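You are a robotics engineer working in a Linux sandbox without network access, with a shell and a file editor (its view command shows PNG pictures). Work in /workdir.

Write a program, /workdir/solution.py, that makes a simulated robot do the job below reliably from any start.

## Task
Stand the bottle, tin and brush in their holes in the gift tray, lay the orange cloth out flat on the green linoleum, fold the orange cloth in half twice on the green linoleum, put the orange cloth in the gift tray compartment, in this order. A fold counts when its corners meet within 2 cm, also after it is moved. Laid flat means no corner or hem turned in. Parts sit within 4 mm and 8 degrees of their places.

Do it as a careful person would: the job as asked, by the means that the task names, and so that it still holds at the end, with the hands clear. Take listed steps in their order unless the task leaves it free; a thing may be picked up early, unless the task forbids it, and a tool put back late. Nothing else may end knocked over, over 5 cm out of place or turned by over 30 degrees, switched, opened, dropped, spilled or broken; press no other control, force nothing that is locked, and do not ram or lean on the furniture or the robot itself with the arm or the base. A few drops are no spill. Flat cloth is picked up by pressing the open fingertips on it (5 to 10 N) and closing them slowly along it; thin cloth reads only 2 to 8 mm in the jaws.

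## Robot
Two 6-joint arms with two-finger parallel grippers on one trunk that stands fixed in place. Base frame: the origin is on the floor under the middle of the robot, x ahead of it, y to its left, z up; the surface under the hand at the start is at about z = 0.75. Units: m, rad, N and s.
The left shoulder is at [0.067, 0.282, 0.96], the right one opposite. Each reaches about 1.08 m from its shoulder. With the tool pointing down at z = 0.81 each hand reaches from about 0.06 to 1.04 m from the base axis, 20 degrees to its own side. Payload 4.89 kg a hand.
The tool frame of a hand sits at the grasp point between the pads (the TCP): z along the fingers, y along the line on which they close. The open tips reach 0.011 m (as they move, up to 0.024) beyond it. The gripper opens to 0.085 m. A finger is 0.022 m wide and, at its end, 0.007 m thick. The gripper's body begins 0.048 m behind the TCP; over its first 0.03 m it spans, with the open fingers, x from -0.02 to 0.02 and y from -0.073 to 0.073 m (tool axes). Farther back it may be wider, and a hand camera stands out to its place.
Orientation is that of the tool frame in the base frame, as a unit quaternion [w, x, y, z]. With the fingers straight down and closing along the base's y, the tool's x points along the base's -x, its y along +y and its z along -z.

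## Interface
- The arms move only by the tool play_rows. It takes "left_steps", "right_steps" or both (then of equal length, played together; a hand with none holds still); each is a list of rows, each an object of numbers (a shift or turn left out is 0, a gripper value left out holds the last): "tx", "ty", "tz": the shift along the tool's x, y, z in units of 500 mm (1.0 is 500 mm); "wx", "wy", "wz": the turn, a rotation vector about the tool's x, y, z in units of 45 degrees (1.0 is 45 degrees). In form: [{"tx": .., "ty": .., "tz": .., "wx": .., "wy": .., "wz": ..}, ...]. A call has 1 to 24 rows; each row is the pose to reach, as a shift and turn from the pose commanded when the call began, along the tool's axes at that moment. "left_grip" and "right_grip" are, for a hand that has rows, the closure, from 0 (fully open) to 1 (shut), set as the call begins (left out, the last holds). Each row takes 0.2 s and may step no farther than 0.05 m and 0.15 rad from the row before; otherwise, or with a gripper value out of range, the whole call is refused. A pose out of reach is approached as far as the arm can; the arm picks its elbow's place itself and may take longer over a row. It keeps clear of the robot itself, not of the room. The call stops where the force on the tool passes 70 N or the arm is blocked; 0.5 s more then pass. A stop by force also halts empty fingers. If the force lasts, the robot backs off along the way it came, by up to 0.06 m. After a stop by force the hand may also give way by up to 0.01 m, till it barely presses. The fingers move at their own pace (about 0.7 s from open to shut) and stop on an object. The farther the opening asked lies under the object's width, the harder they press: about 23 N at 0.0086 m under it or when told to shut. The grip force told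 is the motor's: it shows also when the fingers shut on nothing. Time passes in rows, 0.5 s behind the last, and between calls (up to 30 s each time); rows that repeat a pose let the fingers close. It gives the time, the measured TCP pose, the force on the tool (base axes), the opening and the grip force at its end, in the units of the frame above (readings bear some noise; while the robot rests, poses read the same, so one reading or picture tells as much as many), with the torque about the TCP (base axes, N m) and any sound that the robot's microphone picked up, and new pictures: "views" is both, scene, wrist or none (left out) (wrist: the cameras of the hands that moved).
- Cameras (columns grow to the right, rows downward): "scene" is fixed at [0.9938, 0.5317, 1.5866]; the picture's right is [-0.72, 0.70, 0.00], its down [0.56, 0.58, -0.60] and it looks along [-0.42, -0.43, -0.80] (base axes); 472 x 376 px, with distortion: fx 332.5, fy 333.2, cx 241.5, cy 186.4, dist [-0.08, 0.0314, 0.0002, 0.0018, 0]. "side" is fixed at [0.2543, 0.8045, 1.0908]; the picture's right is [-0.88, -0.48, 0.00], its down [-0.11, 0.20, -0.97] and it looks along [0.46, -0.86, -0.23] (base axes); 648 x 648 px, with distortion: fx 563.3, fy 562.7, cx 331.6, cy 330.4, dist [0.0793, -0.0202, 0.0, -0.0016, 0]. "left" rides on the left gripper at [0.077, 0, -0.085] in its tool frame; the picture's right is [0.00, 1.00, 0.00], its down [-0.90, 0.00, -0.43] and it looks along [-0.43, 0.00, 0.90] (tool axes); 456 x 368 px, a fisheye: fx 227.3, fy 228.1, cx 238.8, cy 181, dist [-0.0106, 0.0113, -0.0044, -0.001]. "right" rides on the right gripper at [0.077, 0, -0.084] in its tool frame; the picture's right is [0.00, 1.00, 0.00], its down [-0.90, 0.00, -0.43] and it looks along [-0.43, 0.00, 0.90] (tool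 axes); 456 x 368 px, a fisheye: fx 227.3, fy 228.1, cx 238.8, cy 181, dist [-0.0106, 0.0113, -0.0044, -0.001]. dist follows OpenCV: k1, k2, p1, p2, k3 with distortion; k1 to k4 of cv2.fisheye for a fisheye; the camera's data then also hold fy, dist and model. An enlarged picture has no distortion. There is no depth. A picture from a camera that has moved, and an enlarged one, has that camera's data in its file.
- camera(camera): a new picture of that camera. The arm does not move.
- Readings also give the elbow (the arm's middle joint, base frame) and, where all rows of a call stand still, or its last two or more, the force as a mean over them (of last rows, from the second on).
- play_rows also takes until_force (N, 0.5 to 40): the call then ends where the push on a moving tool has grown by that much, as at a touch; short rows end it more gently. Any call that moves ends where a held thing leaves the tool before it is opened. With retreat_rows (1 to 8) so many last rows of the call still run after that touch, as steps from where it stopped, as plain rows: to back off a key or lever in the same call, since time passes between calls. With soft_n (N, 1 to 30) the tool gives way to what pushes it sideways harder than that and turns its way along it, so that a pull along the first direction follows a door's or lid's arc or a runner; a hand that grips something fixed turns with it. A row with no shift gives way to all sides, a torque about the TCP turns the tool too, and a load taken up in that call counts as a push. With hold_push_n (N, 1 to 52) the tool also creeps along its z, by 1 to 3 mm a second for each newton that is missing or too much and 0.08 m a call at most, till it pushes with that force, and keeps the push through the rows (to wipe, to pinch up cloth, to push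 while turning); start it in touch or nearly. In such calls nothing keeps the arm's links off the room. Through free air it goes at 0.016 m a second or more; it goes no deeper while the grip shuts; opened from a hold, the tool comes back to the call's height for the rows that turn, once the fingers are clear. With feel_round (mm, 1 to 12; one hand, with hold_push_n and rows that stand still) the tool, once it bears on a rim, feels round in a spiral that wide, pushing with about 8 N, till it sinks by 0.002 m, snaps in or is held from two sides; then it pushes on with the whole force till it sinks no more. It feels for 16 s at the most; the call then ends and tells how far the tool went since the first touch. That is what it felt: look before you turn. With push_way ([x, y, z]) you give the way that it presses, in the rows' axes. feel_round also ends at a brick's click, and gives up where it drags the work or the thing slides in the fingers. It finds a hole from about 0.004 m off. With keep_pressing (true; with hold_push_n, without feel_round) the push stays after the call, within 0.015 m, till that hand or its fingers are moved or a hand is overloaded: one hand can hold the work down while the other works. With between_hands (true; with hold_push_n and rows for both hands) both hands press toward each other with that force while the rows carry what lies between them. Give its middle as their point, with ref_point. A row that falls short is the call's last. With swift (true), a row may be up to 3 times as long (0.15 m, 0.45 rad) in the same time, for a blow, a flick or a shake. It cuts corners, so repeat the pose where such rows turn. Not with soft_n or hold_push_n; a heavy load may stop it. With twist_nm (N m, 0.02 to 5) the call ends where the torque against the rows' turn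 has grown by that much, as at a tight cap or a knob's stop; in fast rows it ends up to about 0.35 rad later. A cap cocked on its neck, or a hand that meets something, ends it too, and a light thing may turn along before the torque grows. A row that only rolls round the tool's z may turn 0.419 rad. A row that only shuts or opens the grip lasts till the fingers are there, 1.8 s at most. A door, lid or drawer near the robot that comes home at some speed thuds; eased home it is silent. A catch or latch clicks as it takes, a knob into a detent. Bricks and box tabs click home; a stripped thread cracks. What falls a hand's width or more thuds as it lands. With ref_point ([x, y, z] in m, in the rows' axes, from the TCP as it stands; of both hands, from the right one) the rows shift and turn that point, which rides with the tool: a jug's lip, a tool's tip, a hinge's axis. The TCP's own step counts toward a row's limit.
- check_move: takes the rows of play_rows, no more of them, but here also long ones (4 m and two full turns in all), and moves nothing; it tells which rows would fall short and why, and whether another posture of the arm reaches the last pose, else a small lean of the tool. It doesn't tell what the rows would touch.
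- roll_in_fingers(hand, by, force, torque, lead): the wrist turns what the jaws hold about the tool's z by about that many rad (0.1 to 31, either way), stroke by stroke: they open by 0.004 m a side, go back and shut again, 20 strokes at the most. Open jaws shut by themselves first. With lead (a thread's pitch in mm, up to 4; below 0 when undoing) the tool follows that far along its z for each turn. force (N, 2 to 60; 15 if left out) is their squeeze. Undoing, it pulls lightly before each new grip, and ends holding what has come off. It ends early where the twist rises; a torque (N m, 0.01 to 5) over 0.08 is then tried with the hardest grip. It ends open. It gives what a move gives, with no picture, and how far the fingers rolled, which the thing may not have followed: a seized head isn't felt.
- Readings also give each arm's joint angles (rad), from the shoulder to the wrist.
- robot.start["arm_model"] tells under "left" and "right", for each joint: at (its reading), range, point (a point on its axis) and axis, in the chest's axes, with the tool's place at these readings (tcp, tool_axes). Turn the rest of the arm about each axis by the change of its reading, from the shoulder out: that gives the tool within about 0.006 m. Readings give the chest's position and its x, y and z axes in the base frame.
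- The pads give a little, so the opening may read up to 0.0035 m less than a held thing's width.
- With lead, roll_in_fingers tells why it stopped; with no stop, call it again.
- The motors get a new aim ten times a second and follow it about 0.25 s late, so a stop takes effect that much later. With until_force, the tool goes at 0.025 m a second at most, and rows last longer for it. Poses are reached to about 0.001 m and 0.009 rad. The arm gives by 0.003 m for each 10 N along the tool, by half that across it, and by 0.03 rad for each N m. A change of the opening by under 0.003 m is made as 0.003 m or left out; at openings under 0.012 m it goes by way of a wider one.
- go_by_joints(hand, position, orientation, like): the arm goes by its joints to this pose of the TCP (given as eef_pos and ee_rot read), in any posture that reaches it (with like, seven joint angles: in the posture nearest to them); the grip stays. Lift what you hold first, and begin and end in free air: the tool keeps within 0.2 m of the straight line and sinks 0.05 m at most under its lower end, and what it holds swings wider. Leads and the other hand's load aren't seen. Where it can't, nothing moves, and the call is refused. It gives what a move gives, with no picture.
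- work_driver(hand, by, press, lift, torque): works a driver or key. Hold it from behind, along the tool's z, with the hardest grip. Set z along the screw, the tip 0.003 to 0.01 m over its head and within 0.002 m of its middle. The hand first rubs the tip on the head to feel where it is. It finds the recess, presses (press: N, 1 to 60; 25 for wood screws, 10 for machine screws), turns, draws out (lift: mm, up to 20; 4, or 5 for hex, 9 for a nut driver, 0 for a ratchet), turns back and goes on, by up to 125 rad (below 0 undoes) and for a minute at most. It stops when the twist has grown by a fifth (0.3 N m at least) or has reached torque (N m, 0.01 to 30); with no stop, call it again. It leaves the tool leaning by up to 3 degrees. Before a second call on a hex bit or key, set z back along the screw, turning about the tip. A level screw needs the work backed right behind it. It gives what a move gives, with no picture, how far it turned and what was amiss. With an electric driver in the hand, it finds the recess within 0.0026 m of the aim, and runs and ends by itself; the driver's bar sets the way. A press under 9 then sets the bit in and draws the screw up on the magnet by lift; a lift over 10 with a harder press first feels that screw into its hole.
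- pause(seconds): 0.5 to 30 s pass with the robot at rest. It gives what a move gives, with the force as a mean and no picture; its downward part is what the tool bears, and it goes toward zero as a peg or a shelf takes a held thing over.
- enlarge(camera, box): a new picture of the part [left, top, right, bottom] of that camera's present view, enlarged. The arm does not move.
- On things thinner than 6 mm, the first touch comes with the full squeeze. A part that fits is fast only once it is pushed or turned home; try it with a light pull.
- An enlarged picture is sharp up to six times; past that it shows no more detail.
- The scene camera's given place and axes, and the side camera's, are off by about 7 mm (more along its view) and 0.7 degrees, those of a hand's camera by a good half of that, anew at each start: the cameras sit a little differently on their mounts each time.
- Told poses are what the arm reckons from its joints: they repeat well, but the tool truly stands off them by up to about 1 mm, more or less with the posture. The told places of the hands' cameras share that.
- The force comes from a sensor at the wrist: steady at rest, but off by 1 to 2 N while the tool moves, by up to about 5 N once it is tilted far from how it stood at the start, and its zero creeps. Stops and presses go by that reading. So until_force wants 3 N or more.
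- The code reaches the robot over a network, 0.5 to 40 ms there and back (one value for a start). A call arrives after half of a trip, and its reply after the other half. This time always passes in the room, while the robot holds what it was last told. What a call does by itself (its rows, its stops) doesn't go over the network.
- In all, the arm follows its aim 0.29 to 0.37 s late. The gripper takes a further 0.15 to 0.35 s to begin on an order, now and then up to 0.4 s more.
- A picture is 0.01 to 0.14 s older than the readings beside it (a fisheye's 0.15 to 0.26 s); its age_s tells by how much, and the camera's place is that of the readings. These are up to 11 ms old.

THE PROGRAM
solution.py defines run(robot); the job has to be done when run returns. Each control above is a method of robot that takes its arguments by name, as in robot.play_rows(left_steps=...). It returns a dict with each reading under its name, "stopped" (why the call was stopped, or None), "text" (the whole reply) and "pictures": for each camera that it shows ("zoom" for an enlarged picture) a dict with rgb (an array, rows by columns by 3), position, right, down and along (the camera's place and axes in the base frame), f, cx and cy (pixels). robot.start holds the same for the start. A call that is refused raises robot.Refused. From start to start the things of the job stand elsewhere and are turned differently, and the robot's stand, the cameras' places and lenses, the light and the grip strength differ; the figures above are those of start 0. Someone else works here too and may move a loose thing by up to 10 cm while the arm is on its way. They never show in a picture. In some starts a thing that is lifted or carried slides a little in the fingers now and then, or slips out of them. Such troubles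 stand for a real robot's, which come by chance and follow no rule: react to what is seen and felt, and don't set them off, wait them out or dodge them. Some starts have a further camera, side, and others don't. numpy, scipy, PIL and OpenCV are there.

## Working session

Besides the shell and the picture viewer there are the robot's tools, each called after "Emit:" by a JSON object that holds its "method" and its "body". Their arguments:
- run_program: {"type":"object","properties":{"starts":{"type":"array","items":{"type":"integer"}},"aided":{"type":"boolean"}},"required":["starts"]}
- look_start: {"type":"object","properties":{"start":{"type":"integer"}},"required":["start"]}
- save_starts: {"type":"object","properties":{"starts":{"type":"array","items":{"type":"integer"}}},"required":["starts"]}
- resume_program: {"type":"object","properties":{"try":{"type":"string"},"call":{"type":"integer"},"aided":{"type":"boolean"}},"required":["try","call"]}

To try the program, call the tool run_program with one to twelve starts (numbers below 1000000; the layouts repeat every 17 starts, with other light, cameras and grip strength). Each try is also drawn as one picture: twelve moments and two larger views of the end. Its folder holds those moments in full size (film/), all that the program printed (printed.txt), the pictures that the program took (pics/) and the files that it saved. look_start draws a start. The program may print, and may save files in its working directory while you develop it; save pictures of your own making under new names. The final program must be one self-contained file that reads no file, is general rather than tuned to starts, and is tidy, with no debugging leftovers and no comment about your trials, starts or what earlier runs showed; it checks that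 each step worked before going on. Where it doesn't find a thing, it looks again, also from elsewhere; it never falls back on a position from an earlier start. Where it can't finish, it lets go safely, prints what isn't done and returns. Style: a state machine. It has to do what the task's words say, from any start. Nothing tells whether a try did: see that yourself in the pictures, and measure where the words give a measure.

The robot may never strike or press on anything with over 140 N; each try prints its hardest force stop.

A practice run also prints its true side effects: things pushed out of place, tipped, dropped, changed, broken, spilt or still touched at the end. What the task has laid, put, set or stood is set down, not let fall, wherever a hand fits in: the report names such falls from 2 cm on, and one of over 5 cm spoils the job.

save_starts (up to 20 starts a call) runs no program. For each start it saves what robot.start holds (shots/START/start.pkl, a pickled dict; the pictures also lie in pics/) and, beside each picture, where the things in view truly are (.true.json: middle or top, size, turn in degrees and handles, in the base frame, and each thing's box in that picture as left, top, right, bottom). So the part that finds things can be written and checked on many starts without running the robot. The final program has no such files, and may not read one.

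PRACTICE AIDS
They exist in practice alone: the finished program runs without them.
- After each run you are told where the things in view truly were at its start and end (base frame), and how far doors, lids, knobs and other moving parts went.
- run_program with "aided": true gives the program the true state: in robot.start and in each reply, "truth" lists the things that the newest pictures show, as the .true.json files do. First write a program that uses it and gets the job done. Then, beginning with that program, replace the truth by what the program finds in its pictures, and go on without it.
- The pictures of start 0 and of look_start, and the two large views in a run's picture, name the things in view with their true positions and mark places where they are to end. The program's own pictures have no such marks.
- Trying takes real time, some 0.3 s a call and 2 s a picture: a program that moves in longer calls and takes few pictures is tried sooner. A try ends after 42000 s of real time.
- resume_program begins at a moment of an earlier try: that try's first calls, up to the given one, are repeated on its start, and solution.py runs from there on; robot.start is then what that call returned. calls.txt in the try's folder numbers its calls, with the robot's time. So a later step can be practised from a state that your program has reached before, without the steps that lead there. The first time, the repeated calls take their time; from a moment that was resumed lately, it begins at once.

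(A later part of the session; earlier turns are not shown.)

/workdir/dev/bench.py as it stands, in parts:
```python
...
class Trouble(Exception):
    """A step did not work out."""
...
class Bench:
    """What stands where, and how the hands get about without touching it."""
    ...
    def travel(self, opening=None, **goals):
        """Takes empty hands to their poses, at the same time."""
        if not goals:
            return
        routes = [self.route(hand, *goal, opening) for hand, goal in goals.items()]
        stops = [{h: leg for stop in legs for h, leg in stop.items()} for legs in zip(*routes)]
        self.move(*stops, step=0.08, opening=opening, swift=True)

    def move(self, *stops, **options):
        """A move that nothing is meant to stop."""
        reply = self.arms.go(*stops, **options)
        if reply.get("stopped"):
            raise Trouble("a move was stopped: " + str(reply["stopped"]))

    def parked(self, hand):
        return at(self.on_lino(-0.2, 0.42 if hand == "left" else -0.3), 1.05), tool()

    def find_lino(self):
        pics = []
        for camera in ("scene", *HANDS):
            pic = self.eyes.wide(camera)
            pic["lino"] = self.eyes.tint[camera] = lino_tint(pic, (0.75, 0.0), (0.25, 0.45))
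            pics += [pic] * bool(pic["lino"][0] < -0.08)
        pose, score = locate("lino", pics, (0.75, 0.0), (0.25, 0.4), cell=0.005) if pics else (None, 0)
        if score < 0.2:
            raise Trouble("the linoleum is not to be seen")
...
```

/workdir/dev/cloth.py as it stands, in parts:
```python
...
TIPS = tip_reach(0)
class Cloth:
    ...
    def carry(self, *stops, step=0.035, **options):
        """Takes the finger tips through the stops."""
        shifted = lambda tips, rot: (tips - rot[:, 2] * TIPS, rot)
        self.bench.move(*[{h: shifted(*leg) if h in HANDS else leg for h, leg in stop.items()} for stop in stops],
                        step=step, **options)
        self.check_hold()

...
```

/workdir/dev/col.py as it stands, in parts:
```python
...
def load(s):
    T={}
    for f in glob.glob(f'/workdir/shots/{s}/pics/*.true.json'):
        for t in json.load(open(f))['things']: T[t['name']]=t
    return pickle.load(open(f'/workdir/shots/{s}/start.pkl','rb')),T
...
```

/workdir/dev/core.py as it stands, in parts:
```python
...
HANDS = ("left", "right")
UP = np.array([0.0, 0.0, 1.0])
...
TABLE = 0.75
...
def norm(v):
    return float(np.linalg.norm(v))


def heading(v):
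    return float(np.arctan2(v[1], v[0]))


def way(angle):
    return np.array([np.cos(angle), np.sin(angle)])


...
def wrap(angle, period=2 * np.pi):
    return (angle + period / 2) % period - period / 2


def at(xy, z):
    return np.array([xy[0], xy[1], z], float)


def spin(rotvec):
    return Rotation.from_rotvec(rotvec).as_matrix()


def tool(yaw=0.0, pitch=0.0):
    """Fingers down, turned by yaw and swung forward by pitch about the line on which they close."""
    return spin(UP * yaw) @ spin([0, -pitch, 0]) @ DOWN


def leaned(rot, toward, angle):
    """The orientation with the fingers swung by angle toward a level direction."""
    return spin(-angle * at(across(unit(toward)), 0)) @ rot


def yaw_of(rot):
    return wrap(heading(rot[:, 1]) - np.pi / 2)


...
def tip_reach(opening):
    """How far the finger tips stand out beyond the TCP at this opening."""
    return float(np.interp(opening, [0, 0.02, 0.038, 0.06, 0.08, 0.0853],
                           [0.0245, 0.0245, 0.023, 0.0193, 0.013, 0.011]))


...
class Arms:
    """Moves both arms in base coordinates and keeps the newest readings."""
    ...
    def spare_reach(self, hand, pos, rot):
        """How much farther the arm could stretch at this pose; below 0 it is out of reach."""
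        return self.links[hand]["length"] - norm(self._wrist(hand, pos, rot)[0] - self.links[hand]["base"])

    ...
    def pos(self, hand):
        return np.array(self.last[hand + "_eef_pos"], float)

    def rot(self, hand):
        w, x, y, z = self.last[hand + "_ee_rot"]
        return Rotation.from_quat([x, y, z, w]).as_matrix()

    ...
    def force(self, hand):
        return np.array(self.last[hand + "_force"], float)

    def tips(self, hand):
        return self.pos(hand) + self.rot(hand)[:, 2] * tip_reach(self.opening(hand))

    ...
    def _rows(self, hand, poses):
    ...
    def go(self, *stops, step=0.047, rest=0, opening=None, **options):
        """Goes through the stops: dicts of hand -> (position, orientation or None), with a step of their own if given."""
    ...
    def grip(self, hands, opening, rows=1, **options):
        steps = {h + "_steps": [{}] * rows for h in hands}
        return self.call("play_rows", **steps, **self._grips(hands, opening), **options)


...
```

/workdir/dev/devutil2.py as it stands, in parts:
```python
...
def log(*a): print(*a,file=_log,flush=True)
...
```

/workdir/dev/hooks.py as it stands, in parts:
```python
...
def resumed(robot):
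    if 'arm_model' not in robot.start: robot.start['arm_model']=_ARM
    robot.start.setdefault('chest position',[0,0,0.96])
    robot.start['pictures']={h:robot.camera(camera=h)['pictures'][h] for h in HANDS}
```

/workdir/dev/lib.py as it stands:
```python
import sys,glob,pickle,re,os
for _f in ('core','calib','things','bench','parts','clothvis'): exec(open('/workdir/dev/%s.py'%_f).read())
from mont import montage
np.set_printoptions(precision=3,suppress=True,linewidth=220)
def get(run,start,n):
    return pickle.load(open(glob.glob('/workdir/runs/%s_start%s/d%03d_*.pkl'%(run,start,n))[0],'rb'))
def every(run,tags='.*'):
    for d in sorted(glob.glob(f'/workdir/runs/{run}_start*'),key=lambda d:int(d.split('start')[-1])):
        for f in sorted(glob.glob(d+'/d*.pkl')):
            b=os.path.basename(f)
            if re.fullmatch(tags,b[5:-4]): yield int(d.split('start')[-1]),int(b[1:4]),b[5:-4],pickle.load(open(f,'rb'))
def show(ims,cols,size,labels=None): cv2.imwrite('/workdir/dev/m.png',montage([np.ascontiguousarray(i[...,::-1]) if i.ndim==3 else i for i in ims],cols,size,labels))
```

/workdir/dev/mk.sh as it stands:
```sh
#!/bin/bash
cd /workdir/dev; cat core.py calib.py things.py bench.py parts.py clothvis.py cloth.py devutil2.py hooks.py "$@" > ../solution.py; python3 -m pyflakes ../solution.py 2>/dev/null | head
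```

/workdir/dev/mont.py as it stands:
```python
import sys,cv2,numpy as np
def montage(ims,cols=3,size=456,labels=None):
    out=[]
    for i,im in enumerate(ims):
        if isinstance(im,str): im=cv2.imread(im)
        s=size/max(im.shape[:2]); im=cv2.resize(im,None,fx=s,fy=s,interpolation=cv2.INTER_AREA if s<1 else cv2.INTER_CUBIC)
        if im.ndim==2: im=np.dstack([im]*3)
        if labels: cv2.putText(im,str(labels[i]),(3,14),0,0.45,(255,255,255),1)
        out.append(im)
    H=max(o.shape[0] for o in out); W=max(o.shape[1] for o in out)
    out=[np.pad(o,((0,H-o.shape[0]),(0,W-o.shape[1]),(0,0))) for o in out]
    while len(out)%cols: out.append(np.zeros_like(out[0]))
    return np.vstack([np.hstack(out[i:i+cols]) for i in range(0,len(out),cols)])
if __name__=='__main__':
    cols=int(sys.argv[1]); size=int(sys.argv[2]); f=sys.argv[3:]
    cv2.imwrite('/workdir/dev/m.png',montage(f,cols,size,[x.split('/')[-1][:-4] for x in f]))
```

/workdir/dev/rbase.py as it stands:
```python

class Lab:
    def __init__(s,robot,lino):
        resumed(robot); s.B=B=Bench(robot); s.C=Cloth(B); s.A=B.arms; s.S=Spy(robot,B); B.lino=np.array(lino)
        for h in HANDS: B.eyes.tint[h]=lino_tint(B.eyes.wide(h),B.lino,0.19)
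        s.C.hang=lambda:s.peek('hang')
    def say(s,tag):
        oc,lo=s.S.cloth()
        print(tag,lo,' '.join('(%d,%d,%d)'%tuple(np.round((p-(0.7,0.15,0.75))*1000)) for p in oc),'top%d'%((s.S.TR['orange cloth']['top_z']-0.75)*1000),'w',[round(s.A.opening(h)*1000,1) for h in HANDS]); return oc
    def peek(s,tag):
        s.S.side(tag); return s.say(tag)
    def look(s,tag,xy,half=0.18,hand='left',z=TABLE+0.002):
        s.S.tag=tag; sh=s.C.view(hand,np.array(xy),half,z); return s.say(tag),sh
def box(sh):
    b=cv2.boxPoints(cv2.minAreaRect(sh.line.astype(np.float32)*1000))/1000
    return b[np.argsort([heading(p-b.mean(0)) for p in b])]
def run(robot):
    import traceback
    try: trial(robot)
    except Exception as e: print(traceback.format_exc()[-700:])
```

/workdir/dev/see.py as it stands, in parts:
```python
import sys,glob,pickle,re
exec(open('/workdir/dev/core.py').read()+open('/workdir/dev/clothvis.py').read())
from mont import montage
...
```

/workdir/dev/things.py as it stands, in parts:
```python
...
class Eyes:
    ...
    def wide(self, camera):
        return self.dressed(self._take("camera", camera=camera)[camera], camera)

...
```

View /workdir/dev/m.png

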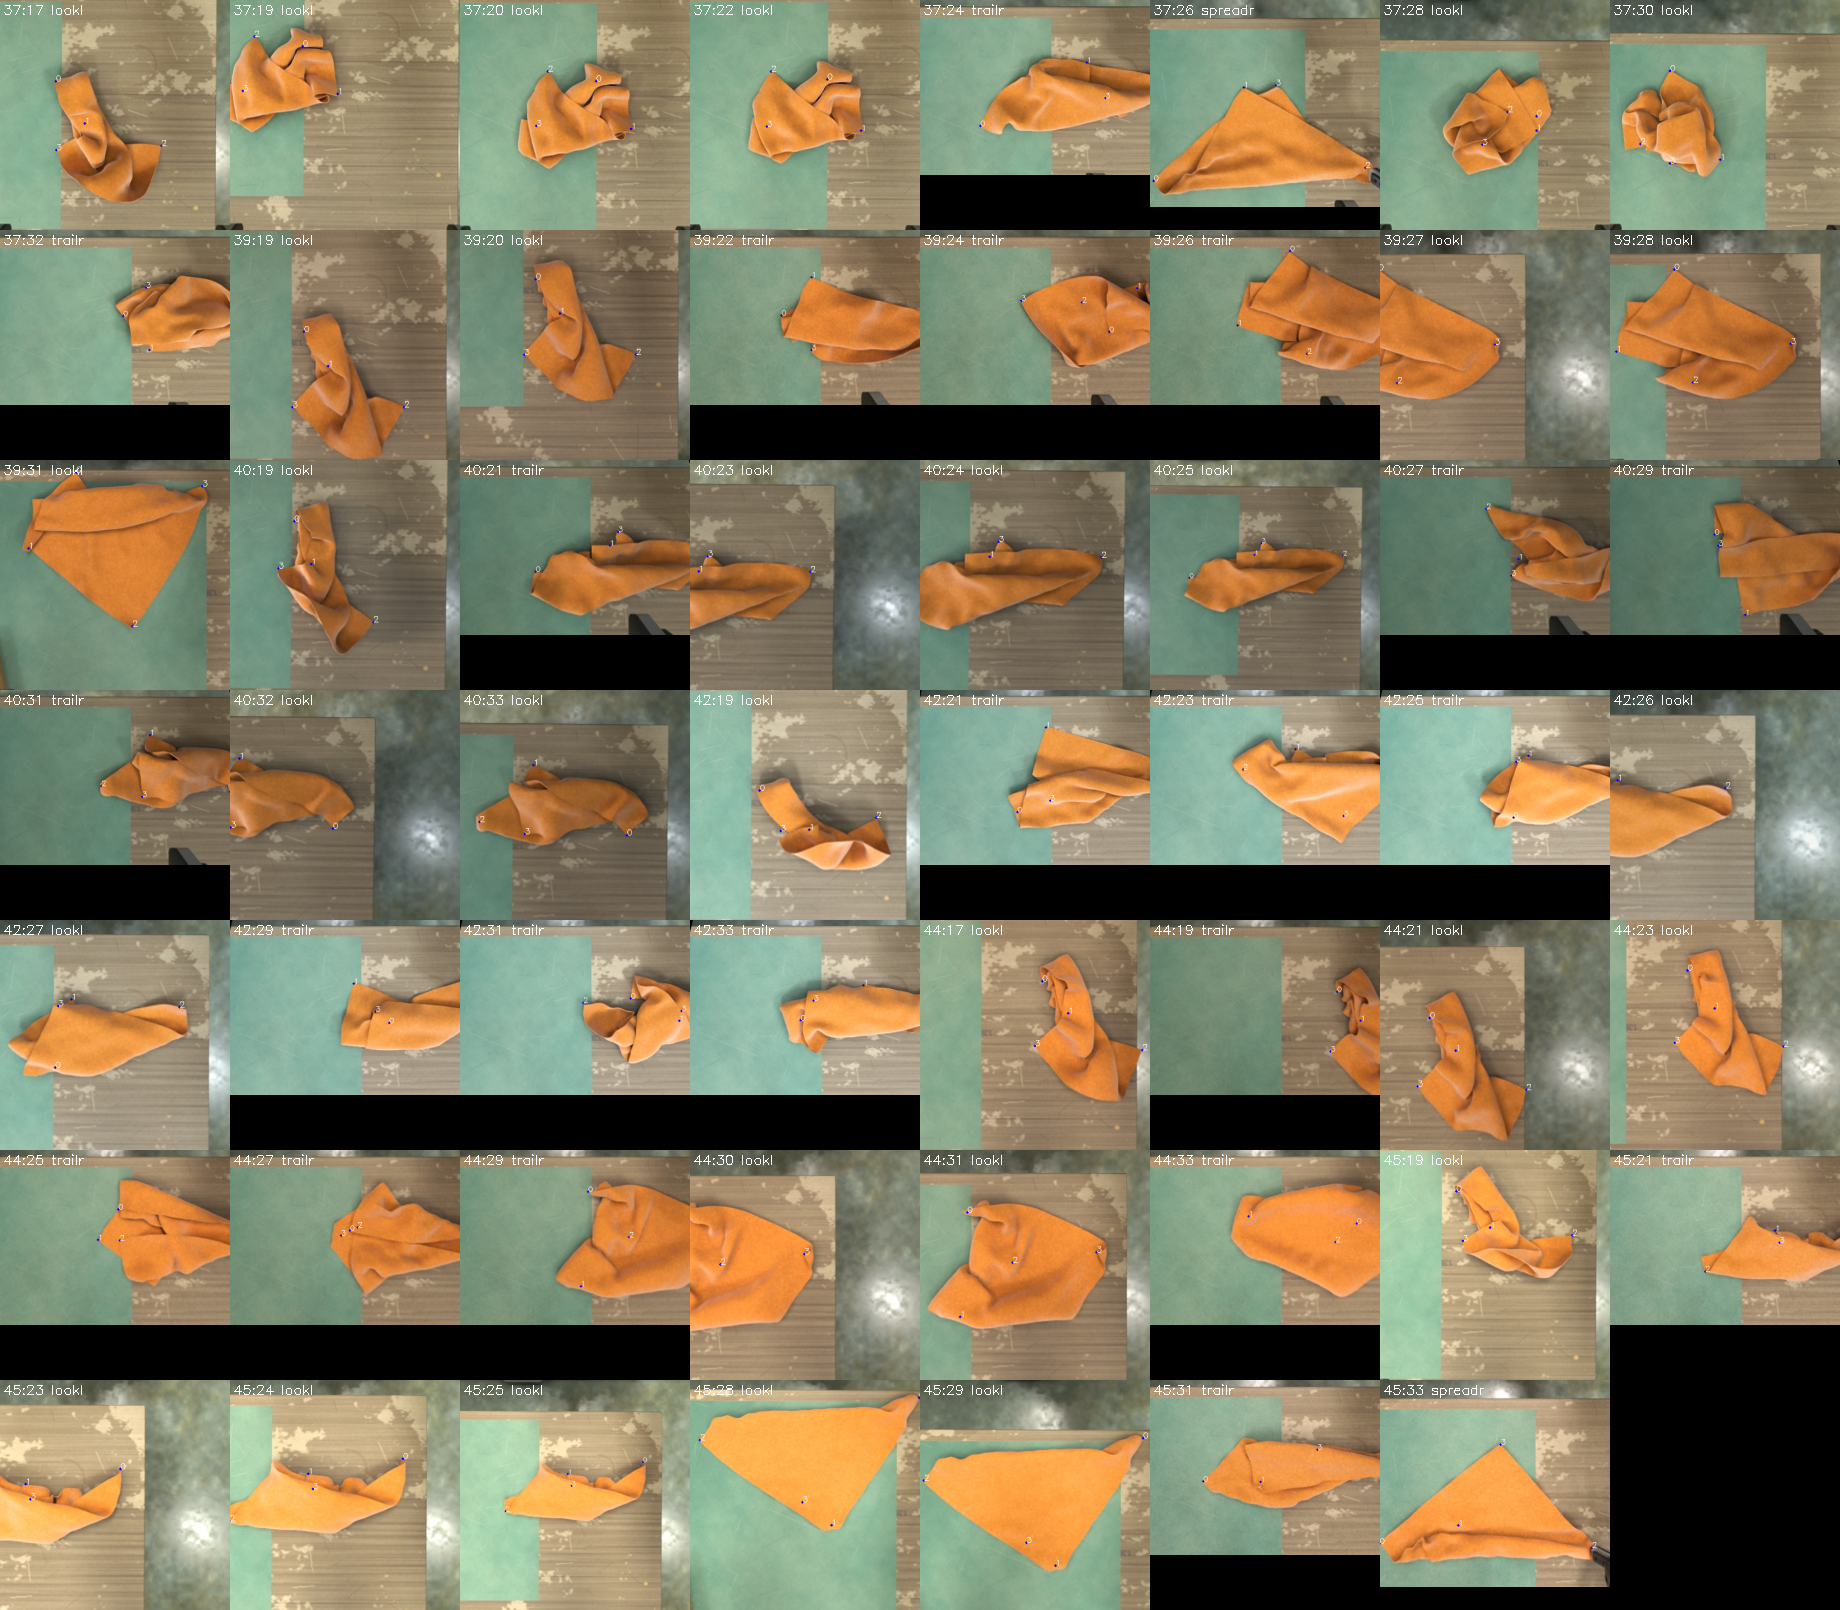

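```bash
cd /workdir; python3 - <<'EOF'
s=open('dev/bench.py').read()
old=s[s.index("    def move(self, *stops, **options):"):s.index("    def parked(self, hand):")]
new='''    def move(self, *stops, **options):
        """A move that nothing is meant to stop."""
        reply = self.arms.go(*stops, **options)
        if reply.get("stopped"):
            raise Trouble("a move was stopped: " + str(reply["stopped"]))
        for hand in set(HANDS) & set(stops[-1]):
            if norm(self.arms.pos(hand) - stops[-1][hand][0]) > 0.012:
                raise Trouble(f"the {hand} hand fell short of its place")

    def lift_off(self, hands, height):
        """Raises hands that may still brush against something."""
        goals = {h: (self.arms.pos(h) + UP * height, None) for h in hands}
        for _ in range(3):
            if not self.arms.go(goals).get("stopped"):
                break

'''
open('dev/bench.py','w').write(s.replace(old,new))
s=open('dev/core.py').read()
s=s.replace('''def yaw_of(rot):''','''def facing(toward, dip, camera):
    """Fingers one over the other, pointing along a level direction and dipped; the camera to the left (1) or right (-1)."""
    return leaned(tool(heading(toward) - camera * np.pi / 2), toward, np.pi / 2 - dip)


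def yaw_of(rot):''')
open('dev/core.py','w').write(s)
EOF
cat > dev/r5.py <<'EOF'
def glide(L,hand,start,end,turn,opening=0.06):
    A,B=L.A,L.B; yaw=-turn/2
    idle={h:B.parked(h) for h in HANDS if h!=hand}
    z=TABLE+tip_reach(opening)
    B.travel(opening,**{hand:(at(start,z+0.05),tool(yaw))},**idle)
    B.move({hand:(at(start,z+0.02),None)},{hand:(at(start,z+0.007),None),'step':0.008})
    A.grip([hand],None,2,hold_push_n=5)
    A.go({hand:(at(end,A.pos(hand)[2]),tool(yaw+turn))},step=0.014,rest=1,hold_push_n=5)
    B.lift_off([hand],0.05)
def clasp(L,grasps,dip=0.5,opening=0.045):
    A,B,C=L.A,L.B,L.C
    P={h:(at(xy,TABLE-0.004)-facing(d,dip,cam)[:,2]*TIPS,facing(d,dip,cam)) for h,(xy,d,cam) in grasps.items()}
    back=lambda b,u:{h:(p-r[:,2]*b+UP*u,r) for h,(p,r) in P.items()}
    idle={h:B.parked(h) for h in HANDS if h not in P}
    B.travel(opening,**back(0.06,0.08),**idle)
    B.move(back(0.06,0),dict(back(0,0),step=0.02)); L.peek('at')
    for h in P: L.B.eyes.wide(h)
    A.grip(list(P),0.02); A.grip(list(P),0); C.holding=list(P); L.peek('clasped')
def release(L,outs,draw=0.04):
    A,B,C=L.A,L.B,L.C; hs=list(outs)
    A.grip(hs,0.014); C.holding=[]
    A.go({h:(A.pos(h)+at(outs[h],0)*draw+UP*0.003,None) for h in hs},step=0.013); B.lift_off(hs,0.08)
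def fold(L,edge,near,far,s=0.6):
    """near, far: dict hand -> corner xy"""
    A,B,C=L.A,L.B,L.C; sg=dict(left=1,right=-1)
    G={h:(np.array([edge-0.013,near[h][1]-sg[h]*0.02]),way(-sg[h]*s),sg[h]) for h in HANDS}
    clasp(L,G)
    t0={h:A.tips(h) for h in HANDS}; dep={h:t0[h][:2]-near[h] for h in HANDS}; print('dep',dep)
    t1={h:far[h]+dep[h]*(-1,1) for h in HANDS}; half=np.mean([t1[h][0]-t0[h][0] for h in HANDS])/2
    d1={h:way(np.pi+sg[h]*s) for h in HANDS}
    R={h:[A.rot(h),leaned(tool(-sg[h]*np.pi/2),(0,-sg[h]),s),facing(d1[h],0.82,-sg[h])] for h in HANDS}
    def stop(t,z):
        o={}
        for h in HANDS:
            a,b,u=(R[h][0],R[h][1],2*t) if t<0.5 else (R[h][1],R[h][2],2*t-1)
            o[h]=(at(t0[h][:2]+(t1[h]-t0[h][:2])*t,z),a@spin(Rotation.from_matrix(a.T@b).as_rotvec()*u))
        return o
    prof=lambda t:TABLE+0.016*t+np.interp(t,[0,0.1,0.25,0.5,0.75,0.9,1],[0,0.3,0.65,0.88,0.65,0.3,0])*half
    C.carry(dict({h:(t0[h]+UP*0.015,R[h][0]) for h in HANDS}),*[stop(t,prof(t)) for t in(0.1,0.25,0.5)],step=0.025); L.peek('top')
    C.carry(*[stop(t,prof(t)) for t in(0.75,0.9,1)],step=0.025); L.peek('down')
    for h in HANDS: L.B.eyes.wide(h)
    release(L,{h:-d1[h] for h in HANDS})
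def trial(robot):
    L=Lab(robot,(0.74,0.12)); A,B,C=L.A,L.B,L.C; edge=0.535
    oc=L.peek('0'); order=np.argsort([heading(p[:2]-oc[:,:2].mean(0)) for p in oc]); P=oc[order,:2]; c=P.mean(0)
    turn=-heading(P[1]+P[2]-P[0]-P[3]); off=np.array([-0.03,0])
    glide(L,'left',c+off,np.array([edge-0.036+0.138,0.13])+off,turn)
    P=L.look('g1',(edge+0.11,0.13),0.17)[0][order,:2]
    fold(L,edge,dict(left=P[3],right=P[0]),dict(left=P[2],right=P[1]))
    oc,sh=L.look('f1',(edge+0.17,0.13),0.17); b=box(sh); P=oc[order,:2]; c=b.mean(0)
    turn=np.pi-heading(P[3]+P[2]-P[0]-P[1])-2*np.pi; turn=wrap(turn)
    glide(L,'left',c,np.array([edge-0.036+0.138,0.1]),turn)
    oc,sh=L.look('g2',(edge+0.11,0.1),0.17); b=box(sh); print(b)
    fold(L,edge,dict(left=b[3],right=b[0]),dict(left=b[2],right=b[1]))
    oc,sh=L.look('f2',(edge+0.17,0.1),0.12); b=box(sh); c=b.mean(0)
    turn=wrap(np.pi-heading(oc[:,:2].mean(0)-c))
    glide(L,'left',c,np.array([edge-0.045+0.098,0.1]),turn,0.05)
    oc,sh=L.look('g3',(edge+0.05,0.1),0.13)
EOF
dev/mk.sh rbase.py r5.py
```

```text
(no output)
```

Emit:
{"method": "resume_program", "body": {"try": "012_start41", "call": 116, "aided": true}}

```text
start 41: the program ran to its end; ended at 179 s after 13 calls; force stops 0; side effects: none; picture: runs/015_start41/film.png
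truly, at the start (base frame, m): oak gift tray middle [0.848, -0.09, 0.765], turned -27.0 degrees; oil bottle middle [0.595, -0.316, 0.794], turned -176.0 degrees; beeswax tin middle [0.641, -0.081, 0.765], turned -88.0 degrees; wax brush middle [0.591, -0.161, 0.77], turned 24.0 degrees; orange cloth middle [0.714, 0.407, 0.765], its own corners [[0.634, 0.353, 0.751], [0.7, 0.383, 0.751], [0.766, 0.515, 0.751], [0.757, 0.328, 0.751]], 29% lying open; green linoleum top [0.74, 0.12, 0.75], turned -90.0 degrees; gift tray compartment top [0.863, -0.061, 0.755], turned -27.0 degrees; walnut finial middle [0.72, -0.48, 0.993], turned -90.0 degrees; chair spindle middle [0.72, -0.51, 0.904], turned -90.0 degrees; crest rail middle [0.72, -0.54, 0.968], turned -90.0 degrees
truly, at the end (base frame, m): oak gift tray middle [0.945, -0.146, 0.765], turned -27.0 degrees; oil bottle middle [0.595, -0.316, 0.794], turned -176.0 degrees; beeswax tin middle [0.641, -0.081, 0.765], turned -88.0 degrees; wax brush middle [0.591, -0.161, 0.77], turned 24.0 degrees; orange cloth middle [0.653, 0.135, 0.751], its own corners [[0.791, -0.001, 0.751], [0.521, 0.005, 0.745], [0.518, 0.272, 0.74], [0.785, 0.273, 0.751]], 99% lying open; green linoleum top [0.74, 0.12, 0.75], turned -90.0 degrees; gift tray compartment top [0.959, -0.117, 0.755], turned -27.0 degrees
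0 0.99 (139,-144,1) (-133,-125,1) (-127,141,1) (146,131,1) top9 w [85.1, 85.1]
g1 0.99 (91,-151,1) (-179,-145,-5) (-182,122,-10) (85,123,1) top9 w [84.8, 85.1]
py", line 1452, in trial
    fold(L,edge,dict(left=P[3],right=P[0]),dict(left=P[2],right=P[1]))
    ~~~~^^^^^^^^^^^^^^^^^^^^^^^^^^^^^^^^^^^^^^^^^^^^^^^^^^^^^^^^^^^^^^
  File "solution.py", line 1430, in fold
    clasp(L,G)
    ~~~~~^^^^^
  File "solution.py", line 1418, in clasp
    B.travel(opening,**back(0.06,0.08),**idle)
    ~~~~~~~~^^^^^^^^^^^^^^^^^^^^^^^^^^^^^^^^^^
  File "solution.py", line 650, in travel
    self.move(*stops, step=0.08, opening=opening, swift=True)
    ~~~~~~~~~^^^^^^^^^^^^^^^^^^^^^^^^^^^^^^^^^^^^^^^^^^^^^^^^
  File "solution.py", line 659, in move
    raise Trouble(f"the {hand} hand fell short of its place")
<run_path>.Trouble: the left hand fell short of its place
```

```bash
cd /workdir; export PYTHONPATH=$PYTHONPATH:/workdir/dev:/workdir; R=$(ls runs | tail -1 | cut -c1-3); python3 dev/v.py $R '.*' 300 6 all 4-99
```

```text
1
```

View /workdir/dev/m.png

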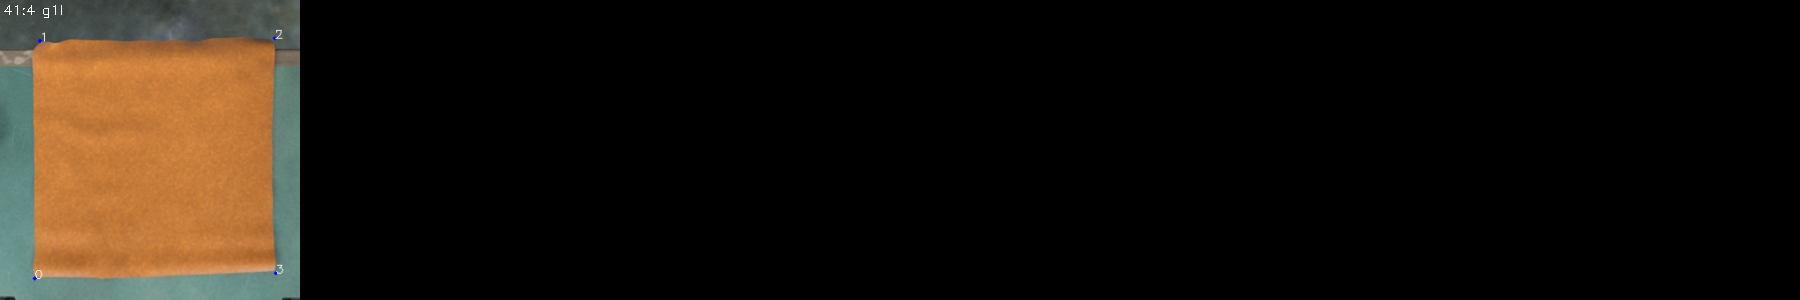

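```bash
cd /workdir; cat runs/015_start41/log.txt | cut -c1-220; cat dev/kin.py; tail -4 runs/015_start41/calls.txt
```

```text
  168.4 3 {'left_grip': 0.3, 'right_grip': 0.3, 'swift': True} l [0.677 0.151 0.8  ] F[0.3 0.3 0.3] w60.5 r [ 0.54  -0.18   1.031] F[ 0.3 -0.2  0.1] w60.5 
  169.7 3 {} l [0.676 0.15  0.757] F[ 0.3 -0.1 -0.6] w60.5 
  170.8 2 {'hold_push_n': 5} l [0.676 0.15  0.753] F[0.3 0.6 0.3] w60.5 
  173.7 7 {'hold_push_n': 5} l [0.608 0.13  0.75 ] F[1.5 0.3 3.2] w59.9 
  174.8 2 {} l [0.607 0.129 0.798] F[ 0.5  0.9 -0.4] w59.9 
  176.1 3 {'left_grip': 0.0, 'right_grip': 0.0, 'swift': True} l [0.645 0.13  1.003] F[0.3 0.3 0. ] w84.8 r [ 0.54  -0.18   1.039] F[-0.3 -0.6  0.5] w85.1 
  178.9 8 {'left_grip': 0.47, 'right_grip': 0.47, 'swift': True} l [0.502 0.264 0.875] F[1.5 2.9 0. ] w44.8 r [ 0.477 -0.007  0.856] F[-1.  -1.4 -3. ] w45.1 
import numpy as np, pickle
from scipy.spatial.transform import Rotation as Rot
from base import *
class Kin:
    def __init__(s,start,h):
        m=start['arm_model'][h]; s.idx=[0,1,3,4,5,6]
        s.at=np.array(m['at'])[s.idx]; s.rng=np.array(m['range'])[s.idx]
        s.pt=np.array(m['point'])[s.idx]+start['chest position']; s.ax=np.array(m['axis'])[s.idx]
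        s.ax/=np.linalg.norm(s.ax,axis=1)[:,None]
        s.tcp=np.array(m['tcp'])+start['chest position']; s.R=np.array(m['tool_axes']).T
    def fk(s,q):
        R=np.eye(3); t=np.zeros(3); P=[];A=[]
        for i in range(6):
            p=R@s.pt[i]+t; a=R@s.ax[i]; P.append(p);A.append(a)
            Q=Rot.from_rotvec(a*(q[i]-s.at[i])).as_matrix(); R=Q@R; t=Q@(t-p)+p
        return R@s.tcp+t,R@s.R,np.array(P),np.array(A)
    def ik(s,p,R,q=None):
        q=s.at.copy() if q is None else q.copy()
        for it in range(100):
            t,Q,P,A=s.fk(q); e=np.r_[p-t,0.3*Rot.from_matrix(R@Q.T).as_rotvec()]
            if np.linalg.norm(e)<1e-4: break
            J=np.vstack([np.cross(A,t-P).T,0.3*A.T]); d=J.T@np.linalg.solve(J@J.T+1e-4*np.eye(6),e)
            q=np.clip(q+d*min(1,0.3/np.abs(d).max()),s.rng[:,0],s.rng[:,1])
        return q,np.linalg.norm(e)
if __name__=='__main__':
    st=pickle.load(open('../shots/0/start.pkl','rb'))
    np.set_printoptions(precision=3,suppress=True)
    for h in HANDS:
        K=Kin(st,h); print(h,K.pt)
        for pitch in(0,0.3,0.6,0.9):
          for z in (0.76,0.9,1.1,1.2):
            row=[]
            for y in(-0.5,-0.3,-0.15,0,0.15,0.3,0.5):
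                q=None;best=0
                for x in np.arange(0.4,1.2,0.01):
                    q,e=K.ik(np.array([x,y,z]),tool(0,pitch),q)
                    if e<1e-3 and q[2]>0.15: best=x
                    elif best: break
                row.append(best)
            print(pitch,z,np.array(row))
        break
126 174.8 s play_rows
127 176.1 s play_rows
128 176.4 s enlarge
129 178.9 s play_rows
```

```bash
cd /workdir; cat > dev/r6.py <<'EOF'
def trial(robot):
    resumed(robot); B=Bench(robot); A=B.arms; B.lino=np.array([0.74,0.12]); edge=0.535; sg=dict(left=1,right=-1)
    B.travel(0.045,**{h:(np.array([0.52,0.13+sg[h]*0.2,0.95]),tool()) for h in HANDS})
    n=0
    for h in HANDS:
      for cam in (1,-1):
        for s in (0,0.5,0.9):
          for dip in (0.4,0.75):
            r0=facing(way(-sg[h]*s),dip,cam); r1=leaned(tool(-cam*np.pi/2),(0,-sg[h]),s); r2=facing(way(np.pi+sg[h]*s),0.82,-cam)
            y=0.13+sg[h]*0.115
            P=[(np.array([0.52,y,0.9]),tool(-cam*np.pi/2)),(np.array([edge-0.013,y,0.746])-r0[:,2]*TIPS,r0),(np.array([0.64,y,0.87])-r1[:,2]*TIPS,r1),(np.array([0.76,y,0.766])-r2[:,2]*TIPS,r2)]
            r=robot.check_move(**{h+'_steps':A._rows(h,P)})
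            if n==0: print([k for k in r])
            n+=1
            print(h,cam,s,dip,r['text'][:330].replace('\n',' | '))
EOF
dev/mk.sh rbase.py r6.py
```

```text
(no output)
```

Emit:
{"method": "resume_program", "body": {"try": "012_start41", "call": 116, "aided": true}}

```text
start 41: the program ran to its end; ended at 169 s after 27 calls; force stops 0; side effects: none; picture: runs/016_start41/film.png
truly, at the start (base frame, m): oak gift tray middle [0.848, -0.09, 0.765], turned -27.0 degrees; oil bottle middle [0.595, -0.316, 0.794], turned -176.0 degrees; beeswax tin middle [0.641, -0.081, 0.765], turned -88.0 degrees; wax brush middle [0.591, -0.161, 0.77], turned 24.0 degrees; orange cloth middle [0.714, 0.407, 0.765], its own corners [[0.634, 0.353, 0.751], [0.7, 0.383, 0.751], [0.766, 0.515, 0.751], [0.757, 0.328, 0.751]], 29% lying open; green linoleum top [0.74, 0.12, 0.75], turned -90.0 degrees; gift tray compartment top [0.863, -0.061, 0.755], turned -27.0 degrees; walnut finial middle [0.72, -0.48, 0.993], turned -90.0 degrees; chair spindle middle [0.72, -0.51, 0.904], turned -90.0 degrees; crest rail middle [0.72, -0.54, 0.968], turned -90.0 degrees
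truly, at the end (base frame, m): oak gift tray middle [0.945, -0.146, 0.765], turned -27.0 degrees; oil bottle middle [0.595, -0.316, 0.794], turned -176.0 degrees; beeswax tin middle [0.641, -0.081, 0.765], turned -88.0 degrees; wax brush middle [0.591, -0.161, 0.77], turned 24.0 degrees; orange cloth middle [0.708, 0.149, 0.751], its own corners [[0.839, 0.006, 0.751], [0.567, 0.025, 0.751], [0.573, 0.291, 0.751], [0.846, 0.281, 0.751]], 99% lying open; green linoleum top [0.74, 0.12, 0.75], turned -90.0 degrees; gift tray compartment top [0.959, -0.117, 0.755], turned -27.0 degrees
each
left 1 0.9 0.75 every row is in reach
left -1 0 0.4 left hand would fall short: row 2 (row 2: joint 4 at its end (1 is at the shoulder); short by 0.006 m and 0.052 rad; another posture of the arm reaches the last pose)
left -1 0 0.75 every row is in reach
left -1 0.5 0.4 left hand would fall short: row 2 (row 2: the arm would meet the robot's body; short by 0.017 m and 0.157 rad; another posture of the arm reaches the last pose)
left -1 0.5 0.75 every row is in reach
left -1 0.9 0.4 every row is in reach
left -1 0.9 0.75 every row is in reach
right 1 0 0.4 right hand would fall short: row 4 (row 4: joint 3 at its end (1 is at the shoulder); short by 0.053 m and 0.244 rad; no clear posture reaches the last pose from here)
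right 1 0 0.75 right hand would fall short: row 4 (row 4: joint 3 at its end (1 is at the shoulder); short by 0.053 m and 0.244 rad; no clear posture reaches the last pose from here)
right 1 0.5 0.4 right hand would fall short: row 4 (row 4: joint 3 at its end (1 is at the shoulder); short by 0.013 m and 0.07 rad; no clear posture reaches the last pose from here; it does with the tool turned by [0.332, -0.192, -0.349] rad about the base axes)
right 1 0.5 0.75 right hand would fall short: row 4 (row 4: joint 3 at its end (1 is at the shoulder); short by 0.013 m and 0.07 rad; no clear posture reaches the last pose from here; it does with the tool turned by [0.332, -0.192, -0.349] rad about the base axes)
right 1 0.9 0.4 every row is in reach
right 1 0.9 0.75 every row is in reach
right -1 0 0.4 right hand would fall short: row 4 (row 4: joint 3 at its end (1 is at the shoulder); short by 0.053 m and 0.244 rad; no clear posture reaches the last pose from here)
right -1 0 0.75 right hand would fall short: row 4 (row 4: joint 3 at its end (1 is at the shoulder); short by 0.053 m and 0.244 rad; no clear posture reaches the last pose from here)
right -1 0.5 0.4 right hand would fall short: row 4 (row 4: joint 3 at its end (1 is at the shoulder); short by 0.011 m and 0.052 rad; no clear posture reaches the last pose from here; it does with the tool turned by [-0.244, -0.454, 0.0] rad about the base axes)
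right -1 0.5 0.75 right hand would fall short: row 4 (row 4: joint 3 at its end (1 is at the shoulder); short by 0.011 m and 0.052 rad; no clear posture reaches the last pose from here; it does with the tool turned by [-0.244, -0.454, 0.0] rad about the base axes)
right -1 0.9 0.4 every row is in reach
right -1 0.9 0.75 every row is in reach
```

```bash
cd /workdir; export PYTHONPATH=$PYTHONPATH:/workdir/dev:/workdir; python3 - <<'EOF'
from lib import *
import json
class R: start=pickle.load(open('/workdir/shots/0/start.pkl','rb'))
A=Arms(R); sg=dict(left=1,right=-1)
L=[]
for s in range(17):
    t={x['name']:x for f in glob.glob(f'/workdir/shots/{s}/pics/*true.json') for x in json.load(open(f))['things']}
    L.append(tuple(t['green linoleum']['top'][:2])); print(s,L[-1],'tray',t['oak gift tray']['centre'][:2],t['oak gift tray']['yaw'],'cloth',t['orange cloth']['centre'][:2])
for s,n,t,d in every('010','look_closel'):
    if n<20: print(s,d['lino'],[x['top'] for x in d['truth'] if x['name']=='green linoleum'],end='; ')
print()
for lx,ly in ((0.74,0.12),(0.79,0.12),(0.79,0.02),(0.79,-0.08)):
    for s in (0.9,1.2,1.5):
        o=[]
        for dy in (-0.04,0,0.04):
          for h in HANDS:
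            r=facing(way(np.pi+sg[h]*s),0.82,1); o.append(A.spare_reach(h,np.array([lx-0.205+0.22,ly+dy+sg[h]*0.118,0.766])-r[:,2]*0.0245,r))
        print(lx,ly,s,np.array(o))
EOF
```

```text
0 (0.74, 0.12) tray [0.809, -0.081] -56.0 cloth [0.762, 0.362]
1 (0.74, 0.02) tray [0.767, -0.159] -3.0 cloth [0.75, 0.291]
2 (0.79, 0.07) tray [0.832, -0.234] -84.0 cloth [0.782, 0.41]
3 (0.74, 0.12) tray [0.831, -0.155] 76.0 cloth [0.765, 0.367]
4 (0.74, 0.02) tray [0.875, -0.195] -82.0 cloth [0.759, 0.273]
5 (0.74, 0.12) tray [0.792, -0.07] 11.0 cloth [0.79, 0.388]
6 (0.74, 0.12) tray [0.881, -0.116] -87.0 cloth [0.73, 0.358]
7 (0.74, 0.12) tray [0.848, -0.09] -27.0 cloth [0.714, 0.407]
8 (0.74, 0.02) tray [0.888, -0.154] -15.0 cloth [0.776, 0.315]
9 (0.74, 0.02) tray [0.875, -0.2] -110.0 cloth [0.804, 0.293]
10 (0.74, 0.02) tray [0.928, -0.272] 85.0 cloth [0.718, 0.369]
11 (0.74, 0.02) tray [0.821, -0.21] 11.0 cloth [0.68, 0.31]
12 (0.79, 0.07) tray [0.87, -0.138] -101.0 cloth [0.84, 0.368]
13 (0.74, 0.07) tray [0.794, -0.244] -91.0 cloth [0.684, 0.36]
14 (0.74, -0.08) tray [0.789, -0.339] -106.0 cloth [0.733, 0.209]
15 (0.79, 0.02) tray [0.887, -0.164] -60.0 cloth [0.774, 0.293]
16 (0.74, -0.08) tray [0.876, -0.303] -119.0 cloth [0.72, 0.198]
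34 [0.74  0.119] [[0.74, 0.12, 0.75]]; 35 [0.739 0.02 ] [[0.74, 0.02, 0.75]]; 36 [0.787 0.068] [[0.79, 0.07, 0.75]]; 37 [0.739 0.12 ] [[0.74, 0.12, 0.75]]; 37 [0.739 0.12 ] [[0.74, 0.12, 0.75]]; 38 [0.742 0.021] [[0.74, 0.02, 0.75]]; 39 [0.739 0.119] [[0.74, 0.12, 0.75]]; 40 [0.738 0.121] [[0.74, 0.12, 0.75]]; 41 [0.742 0.119] [[0.74, 0.12, 0.75]]; 42 [0.74 0.02] [[0.74, 0.02, 0.75]]; 43 [0.739 0.02 ] [[0.74, 0.02, 0.75]]; 44 [0.739 0.019] [[0.74, 0.02, 0.75]]; 45 [0.739 0.018] [[0.74, 0.02, 0.75]]; 
0.74 0.12 0.9 [0.099 0.074 0.1   0.063 0.1   0.05 ]
0.74 0.12 1.2 [0.157 0.135 0.157 0.124 0.155 0.111]
0.74 0.12 1.5 [0.219 0.193 0.218 0.181 0.216 0.166]
0.79 0.12 0.9 [0.048 0.025 0.05  0.015 0.05  0.003]
0.79 0.12 1.2 [0.106 0.086 0.106 0.076 0.104 0.064]
0.79 0.12 1.5 [0.168 0.144 0.168 0.133 0.166 0.119]
0.79 0.02 0.9 [0.037 0.043 0.043 0.037 0.047 0.029]
0.79 0.02 1.2 [0.097 0.103 0.102 0.097 0.105 0.09 ]
0.79 0.02 1.5 [0.158 0.164 0.163 0.158 0.167 0.149]
0.79 -0.08 0.9 [0.014 0.05  0.025 0.049 0.033 0.045]
0.79 -0.08 1.2 [0.076 0.106 0.086 0.106 0.094 0.104]
0.79 -0.08 1.5 [0.133 0.168 0.144 0.168 0.154 0.166]
```

```bash
cd /workdir; python3 - <<'EOF'
s=open('dev/r5.py').read()
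s=s.replace("""    A.grip([hand],None,2,hold_push_n=5)
""","""    f0=A.force(hand)[2]
    for _ in range(4):
        A.grip([hand],None,3,hold_push_n=6)
        if A.force(hand)[2]-f0>3.5: break
""").replace("step=0.014,rest=1,hold_push_n=5","step=0.014,rest=1,hold_push_n=6").replace("dip=0.5,opening=0.045","dip=0.6,opening=0.06").replace("s=0.6","s=1.0").replace("TABLE-0.004","TABLE-0.002").replace("z+0.007","z+0.005")
s=s.replace("A.grip(list(P),0.02); A.grip(list(P),0)","A.grip(list(P),0)")
open('dev/r5.py','w').write(s)
EOF
dev/mk.sh rbase.py r5.py
```

```text
(no output)
```

Emit:
{"method": "resume_program", "body": {"try": "012_start41", "call": 116, "aided": true}}

```text
start 41: the program ran to its end; ended at 180 s after 14 calls; force stops 0; side effects: none; picture: runs/017_start41/film.png
truly, at the start (base frame, m): oak gift tray middle [0.848, -0.09, 0.765], turned -27.0 degrees; oil bottle middle [0.595, -0.316, 0.794], turned -176.0 degrees; beeswax tin middle [0.641, -0.081, 0.765], turned -88.0 degrees; wax brush middle [0.591, -0.161, 0.77], turned 24.0 degrees; orange cloth middle [0.714, 0.407, 0.765], its own corners [[0.634, 0.353, 0.751], [0.7, 0.383, 0.751], [0.766, 0.515, 0.751], [0.757, 0.328, 0.751]], 29% lying open; green linoleum top [0.74, 0.12, 0.75], turned -90.0 degrees; gift tray compartment top [0.863, -0.061, 0.755], turned -27.0 degrees; walnut finial middle [0.72, -0.48, 0.993], turned -90.0 degrees; chair spindle middle [0.72, -0.51, 0.904], turned -90.0 degrees; crest rail middle [0.72, -0.54, 0.968], turned -90.0 degrees
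truly, at the end (base frame, m): oak gift tray middle [0.945, -0.146, 0.765], turned -27.0 degrees; oil bottle middle [0.595, -0.316, 0.794], turned -176.0 degrees; beeswax tin middle [0.641, -0.081, 0.765], turned -88.0 degrees; wax brush middle [0.591, -0.161, 0.77], turned 24.0 degrees; orange cloth middle [0.641, 0.131, 0.75], its own corners [[0.781, -0.003, 0.751], [0.515, -0.002, 0.735], [0.519, 0.267, 0.725], [0.77, 0.271, 0.751]], 94% lying open; green linoleum top [0.74, 0.12, 0.75], turned -90.0 degrees; gift tray compartment top [0.959, -0.117, 0.755], turned -27.0 degrees
0 0.99 (139,-144,1) (-133,-125,1) (-127,141,1) (146,131,1) top9 w [85.1, 85.1]
g1 0.94 (81,-153,1) (-185,-152,-15) (-181,117,-25) (70,121,1) top7 w [84.8, 85.1]
Traceback (most recent call last):
  File "solution.py", line 1402, in run
    try: trial(robot)
         ~~~~~^^^^^^^
  File "solution.py", line 1455, in trial
    fold(L,edge,dict(left=P[3],right=P[0]),dict(left=P[2],right=P[1]))
    ~~~~^^^^^^^^^^^^^^^^^^^^^^^^^^^^^^^^^^^^^^^^^^^^^^^^^^^^^^^^^^^^^^
  File "solution.py", line 1433, in fold
    clasp(L,G)
    ~~~~~^^^^^
  File "solution.py", line 1422, in clasp
    B.move(back(0.06,0),dict(back(0,0),step=0.02)); L.peek('at')
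    ~~~~~~^^^^^^^^^^^^^^^^^^^^^^^^^^^^^^^^^^^^^^^^
  File "solution.py", line 659, in move
    raise Trouble(f"the {hand} hand fell short of its place")
<run_path>.Trouble: the right hand fell short of its place
```

```bash
cd /workdir; export PYTHONPATH=$PYTHONPATH:/workdir/dev:/workdir; R=$(ls runs | tail -1 | cut -c1-3); python3 dev/v.py $R '.*' 300 6 all 4-99
```

```text
1
```

View /workdir/dev/m.png

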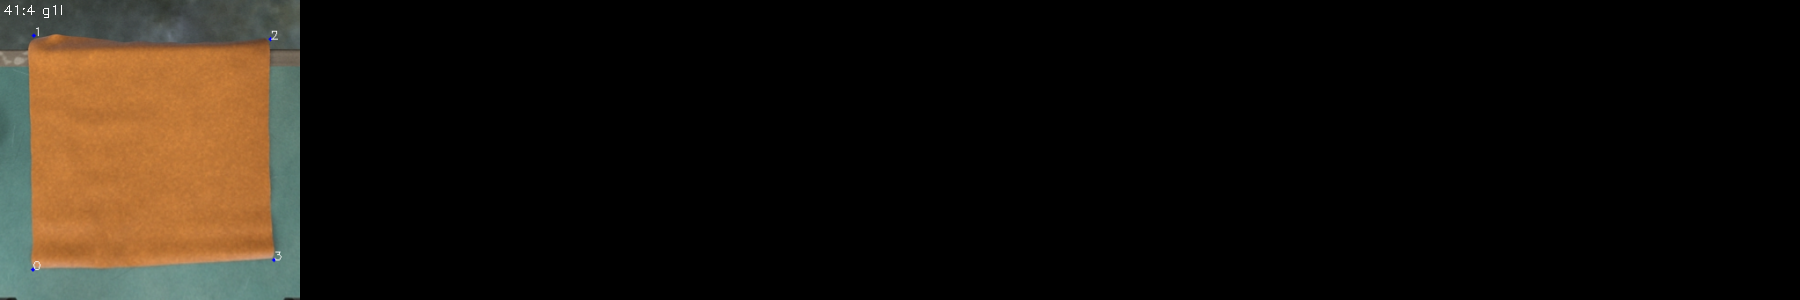

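```bash
cd /workdir; tail -3 runs/017_start41/log.txt | cut -c1-220; cat > dev/r6.py <<'EOF'
def trial(robot):
    import re
    resumed(robot); B=Bench(robot); A=B.arms; B.lino=np.array([0.74,0.12]); edge=0.535; sg=dict(left=1,right=-1)
    B.travel(0.06,**{h:(np.array([0.52,0.13+sg[h]*0.4,0.95]),tool()) for h in HANDS})
    for h in HANDS:
      for cam in (1,-1):
        for y in ((0.26,0.04,-0.06) if h=='left' else (0.1,0.0,-0.2)):
          o=[]
          for s in (0.3,0.7,1.1,1.5):
            for dip in (0.45,0.7,0.95):
              r0=facing(way(-sg[h]*s),dip,cam); p=np.array([edge-0.013,y,0.746])-r0[:,2]*TIPS
              P=[(np.array([0.52,y,0.9]),tool(-cam*np.pi/2)),(p-r0[:,2]*0.05+UP*0.02,r0),(p,r0)]
              t=robot.check_move(**{h+'_steps':A._rows(h,P)})['text']
              m=re.search(r'row (\d): (joint (\d)|the arm would meet (the robot.s )?(\w+))',t)
              o.append('.' if 'every row' in t else (m.group(3) or m.group(5)[0]) if m else '?'); log(h,cam,y,s,dip,t)
            o.append(' ')
          print(h,cam,y,''.join(o))
EOF
dev/mk.sh rbase.py r6.py
```

```text
  176.3 3 {'left_grip': 0.0, 'right_grip': 0.0, 'swift': True} l [0.645 0.13  1.003] F[ 0.  -0.1 -0.2] w84.8 r [ 0.54  -0.18   1.039] F[ 0.1 -0.5  0.2] w85.1 
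  179.4 9 {'left_grip': 0.3, 'right_grip': 0.3, 'swift': True} l [0.498 0.289 0.867] F[-0.4  1.5  0.9] w59.9 r [ 0.492 -0.027  0.865] F[-1.4 -0.9 -2.4] w60.5 
  180.3 5 {} l [0.498 0.287 0.855] F[0.2 0.8 0.9] w59.9 r [ 0.493 -0.027  0.825] F[-1.9 -1.2 -1.9] w60.5 
```

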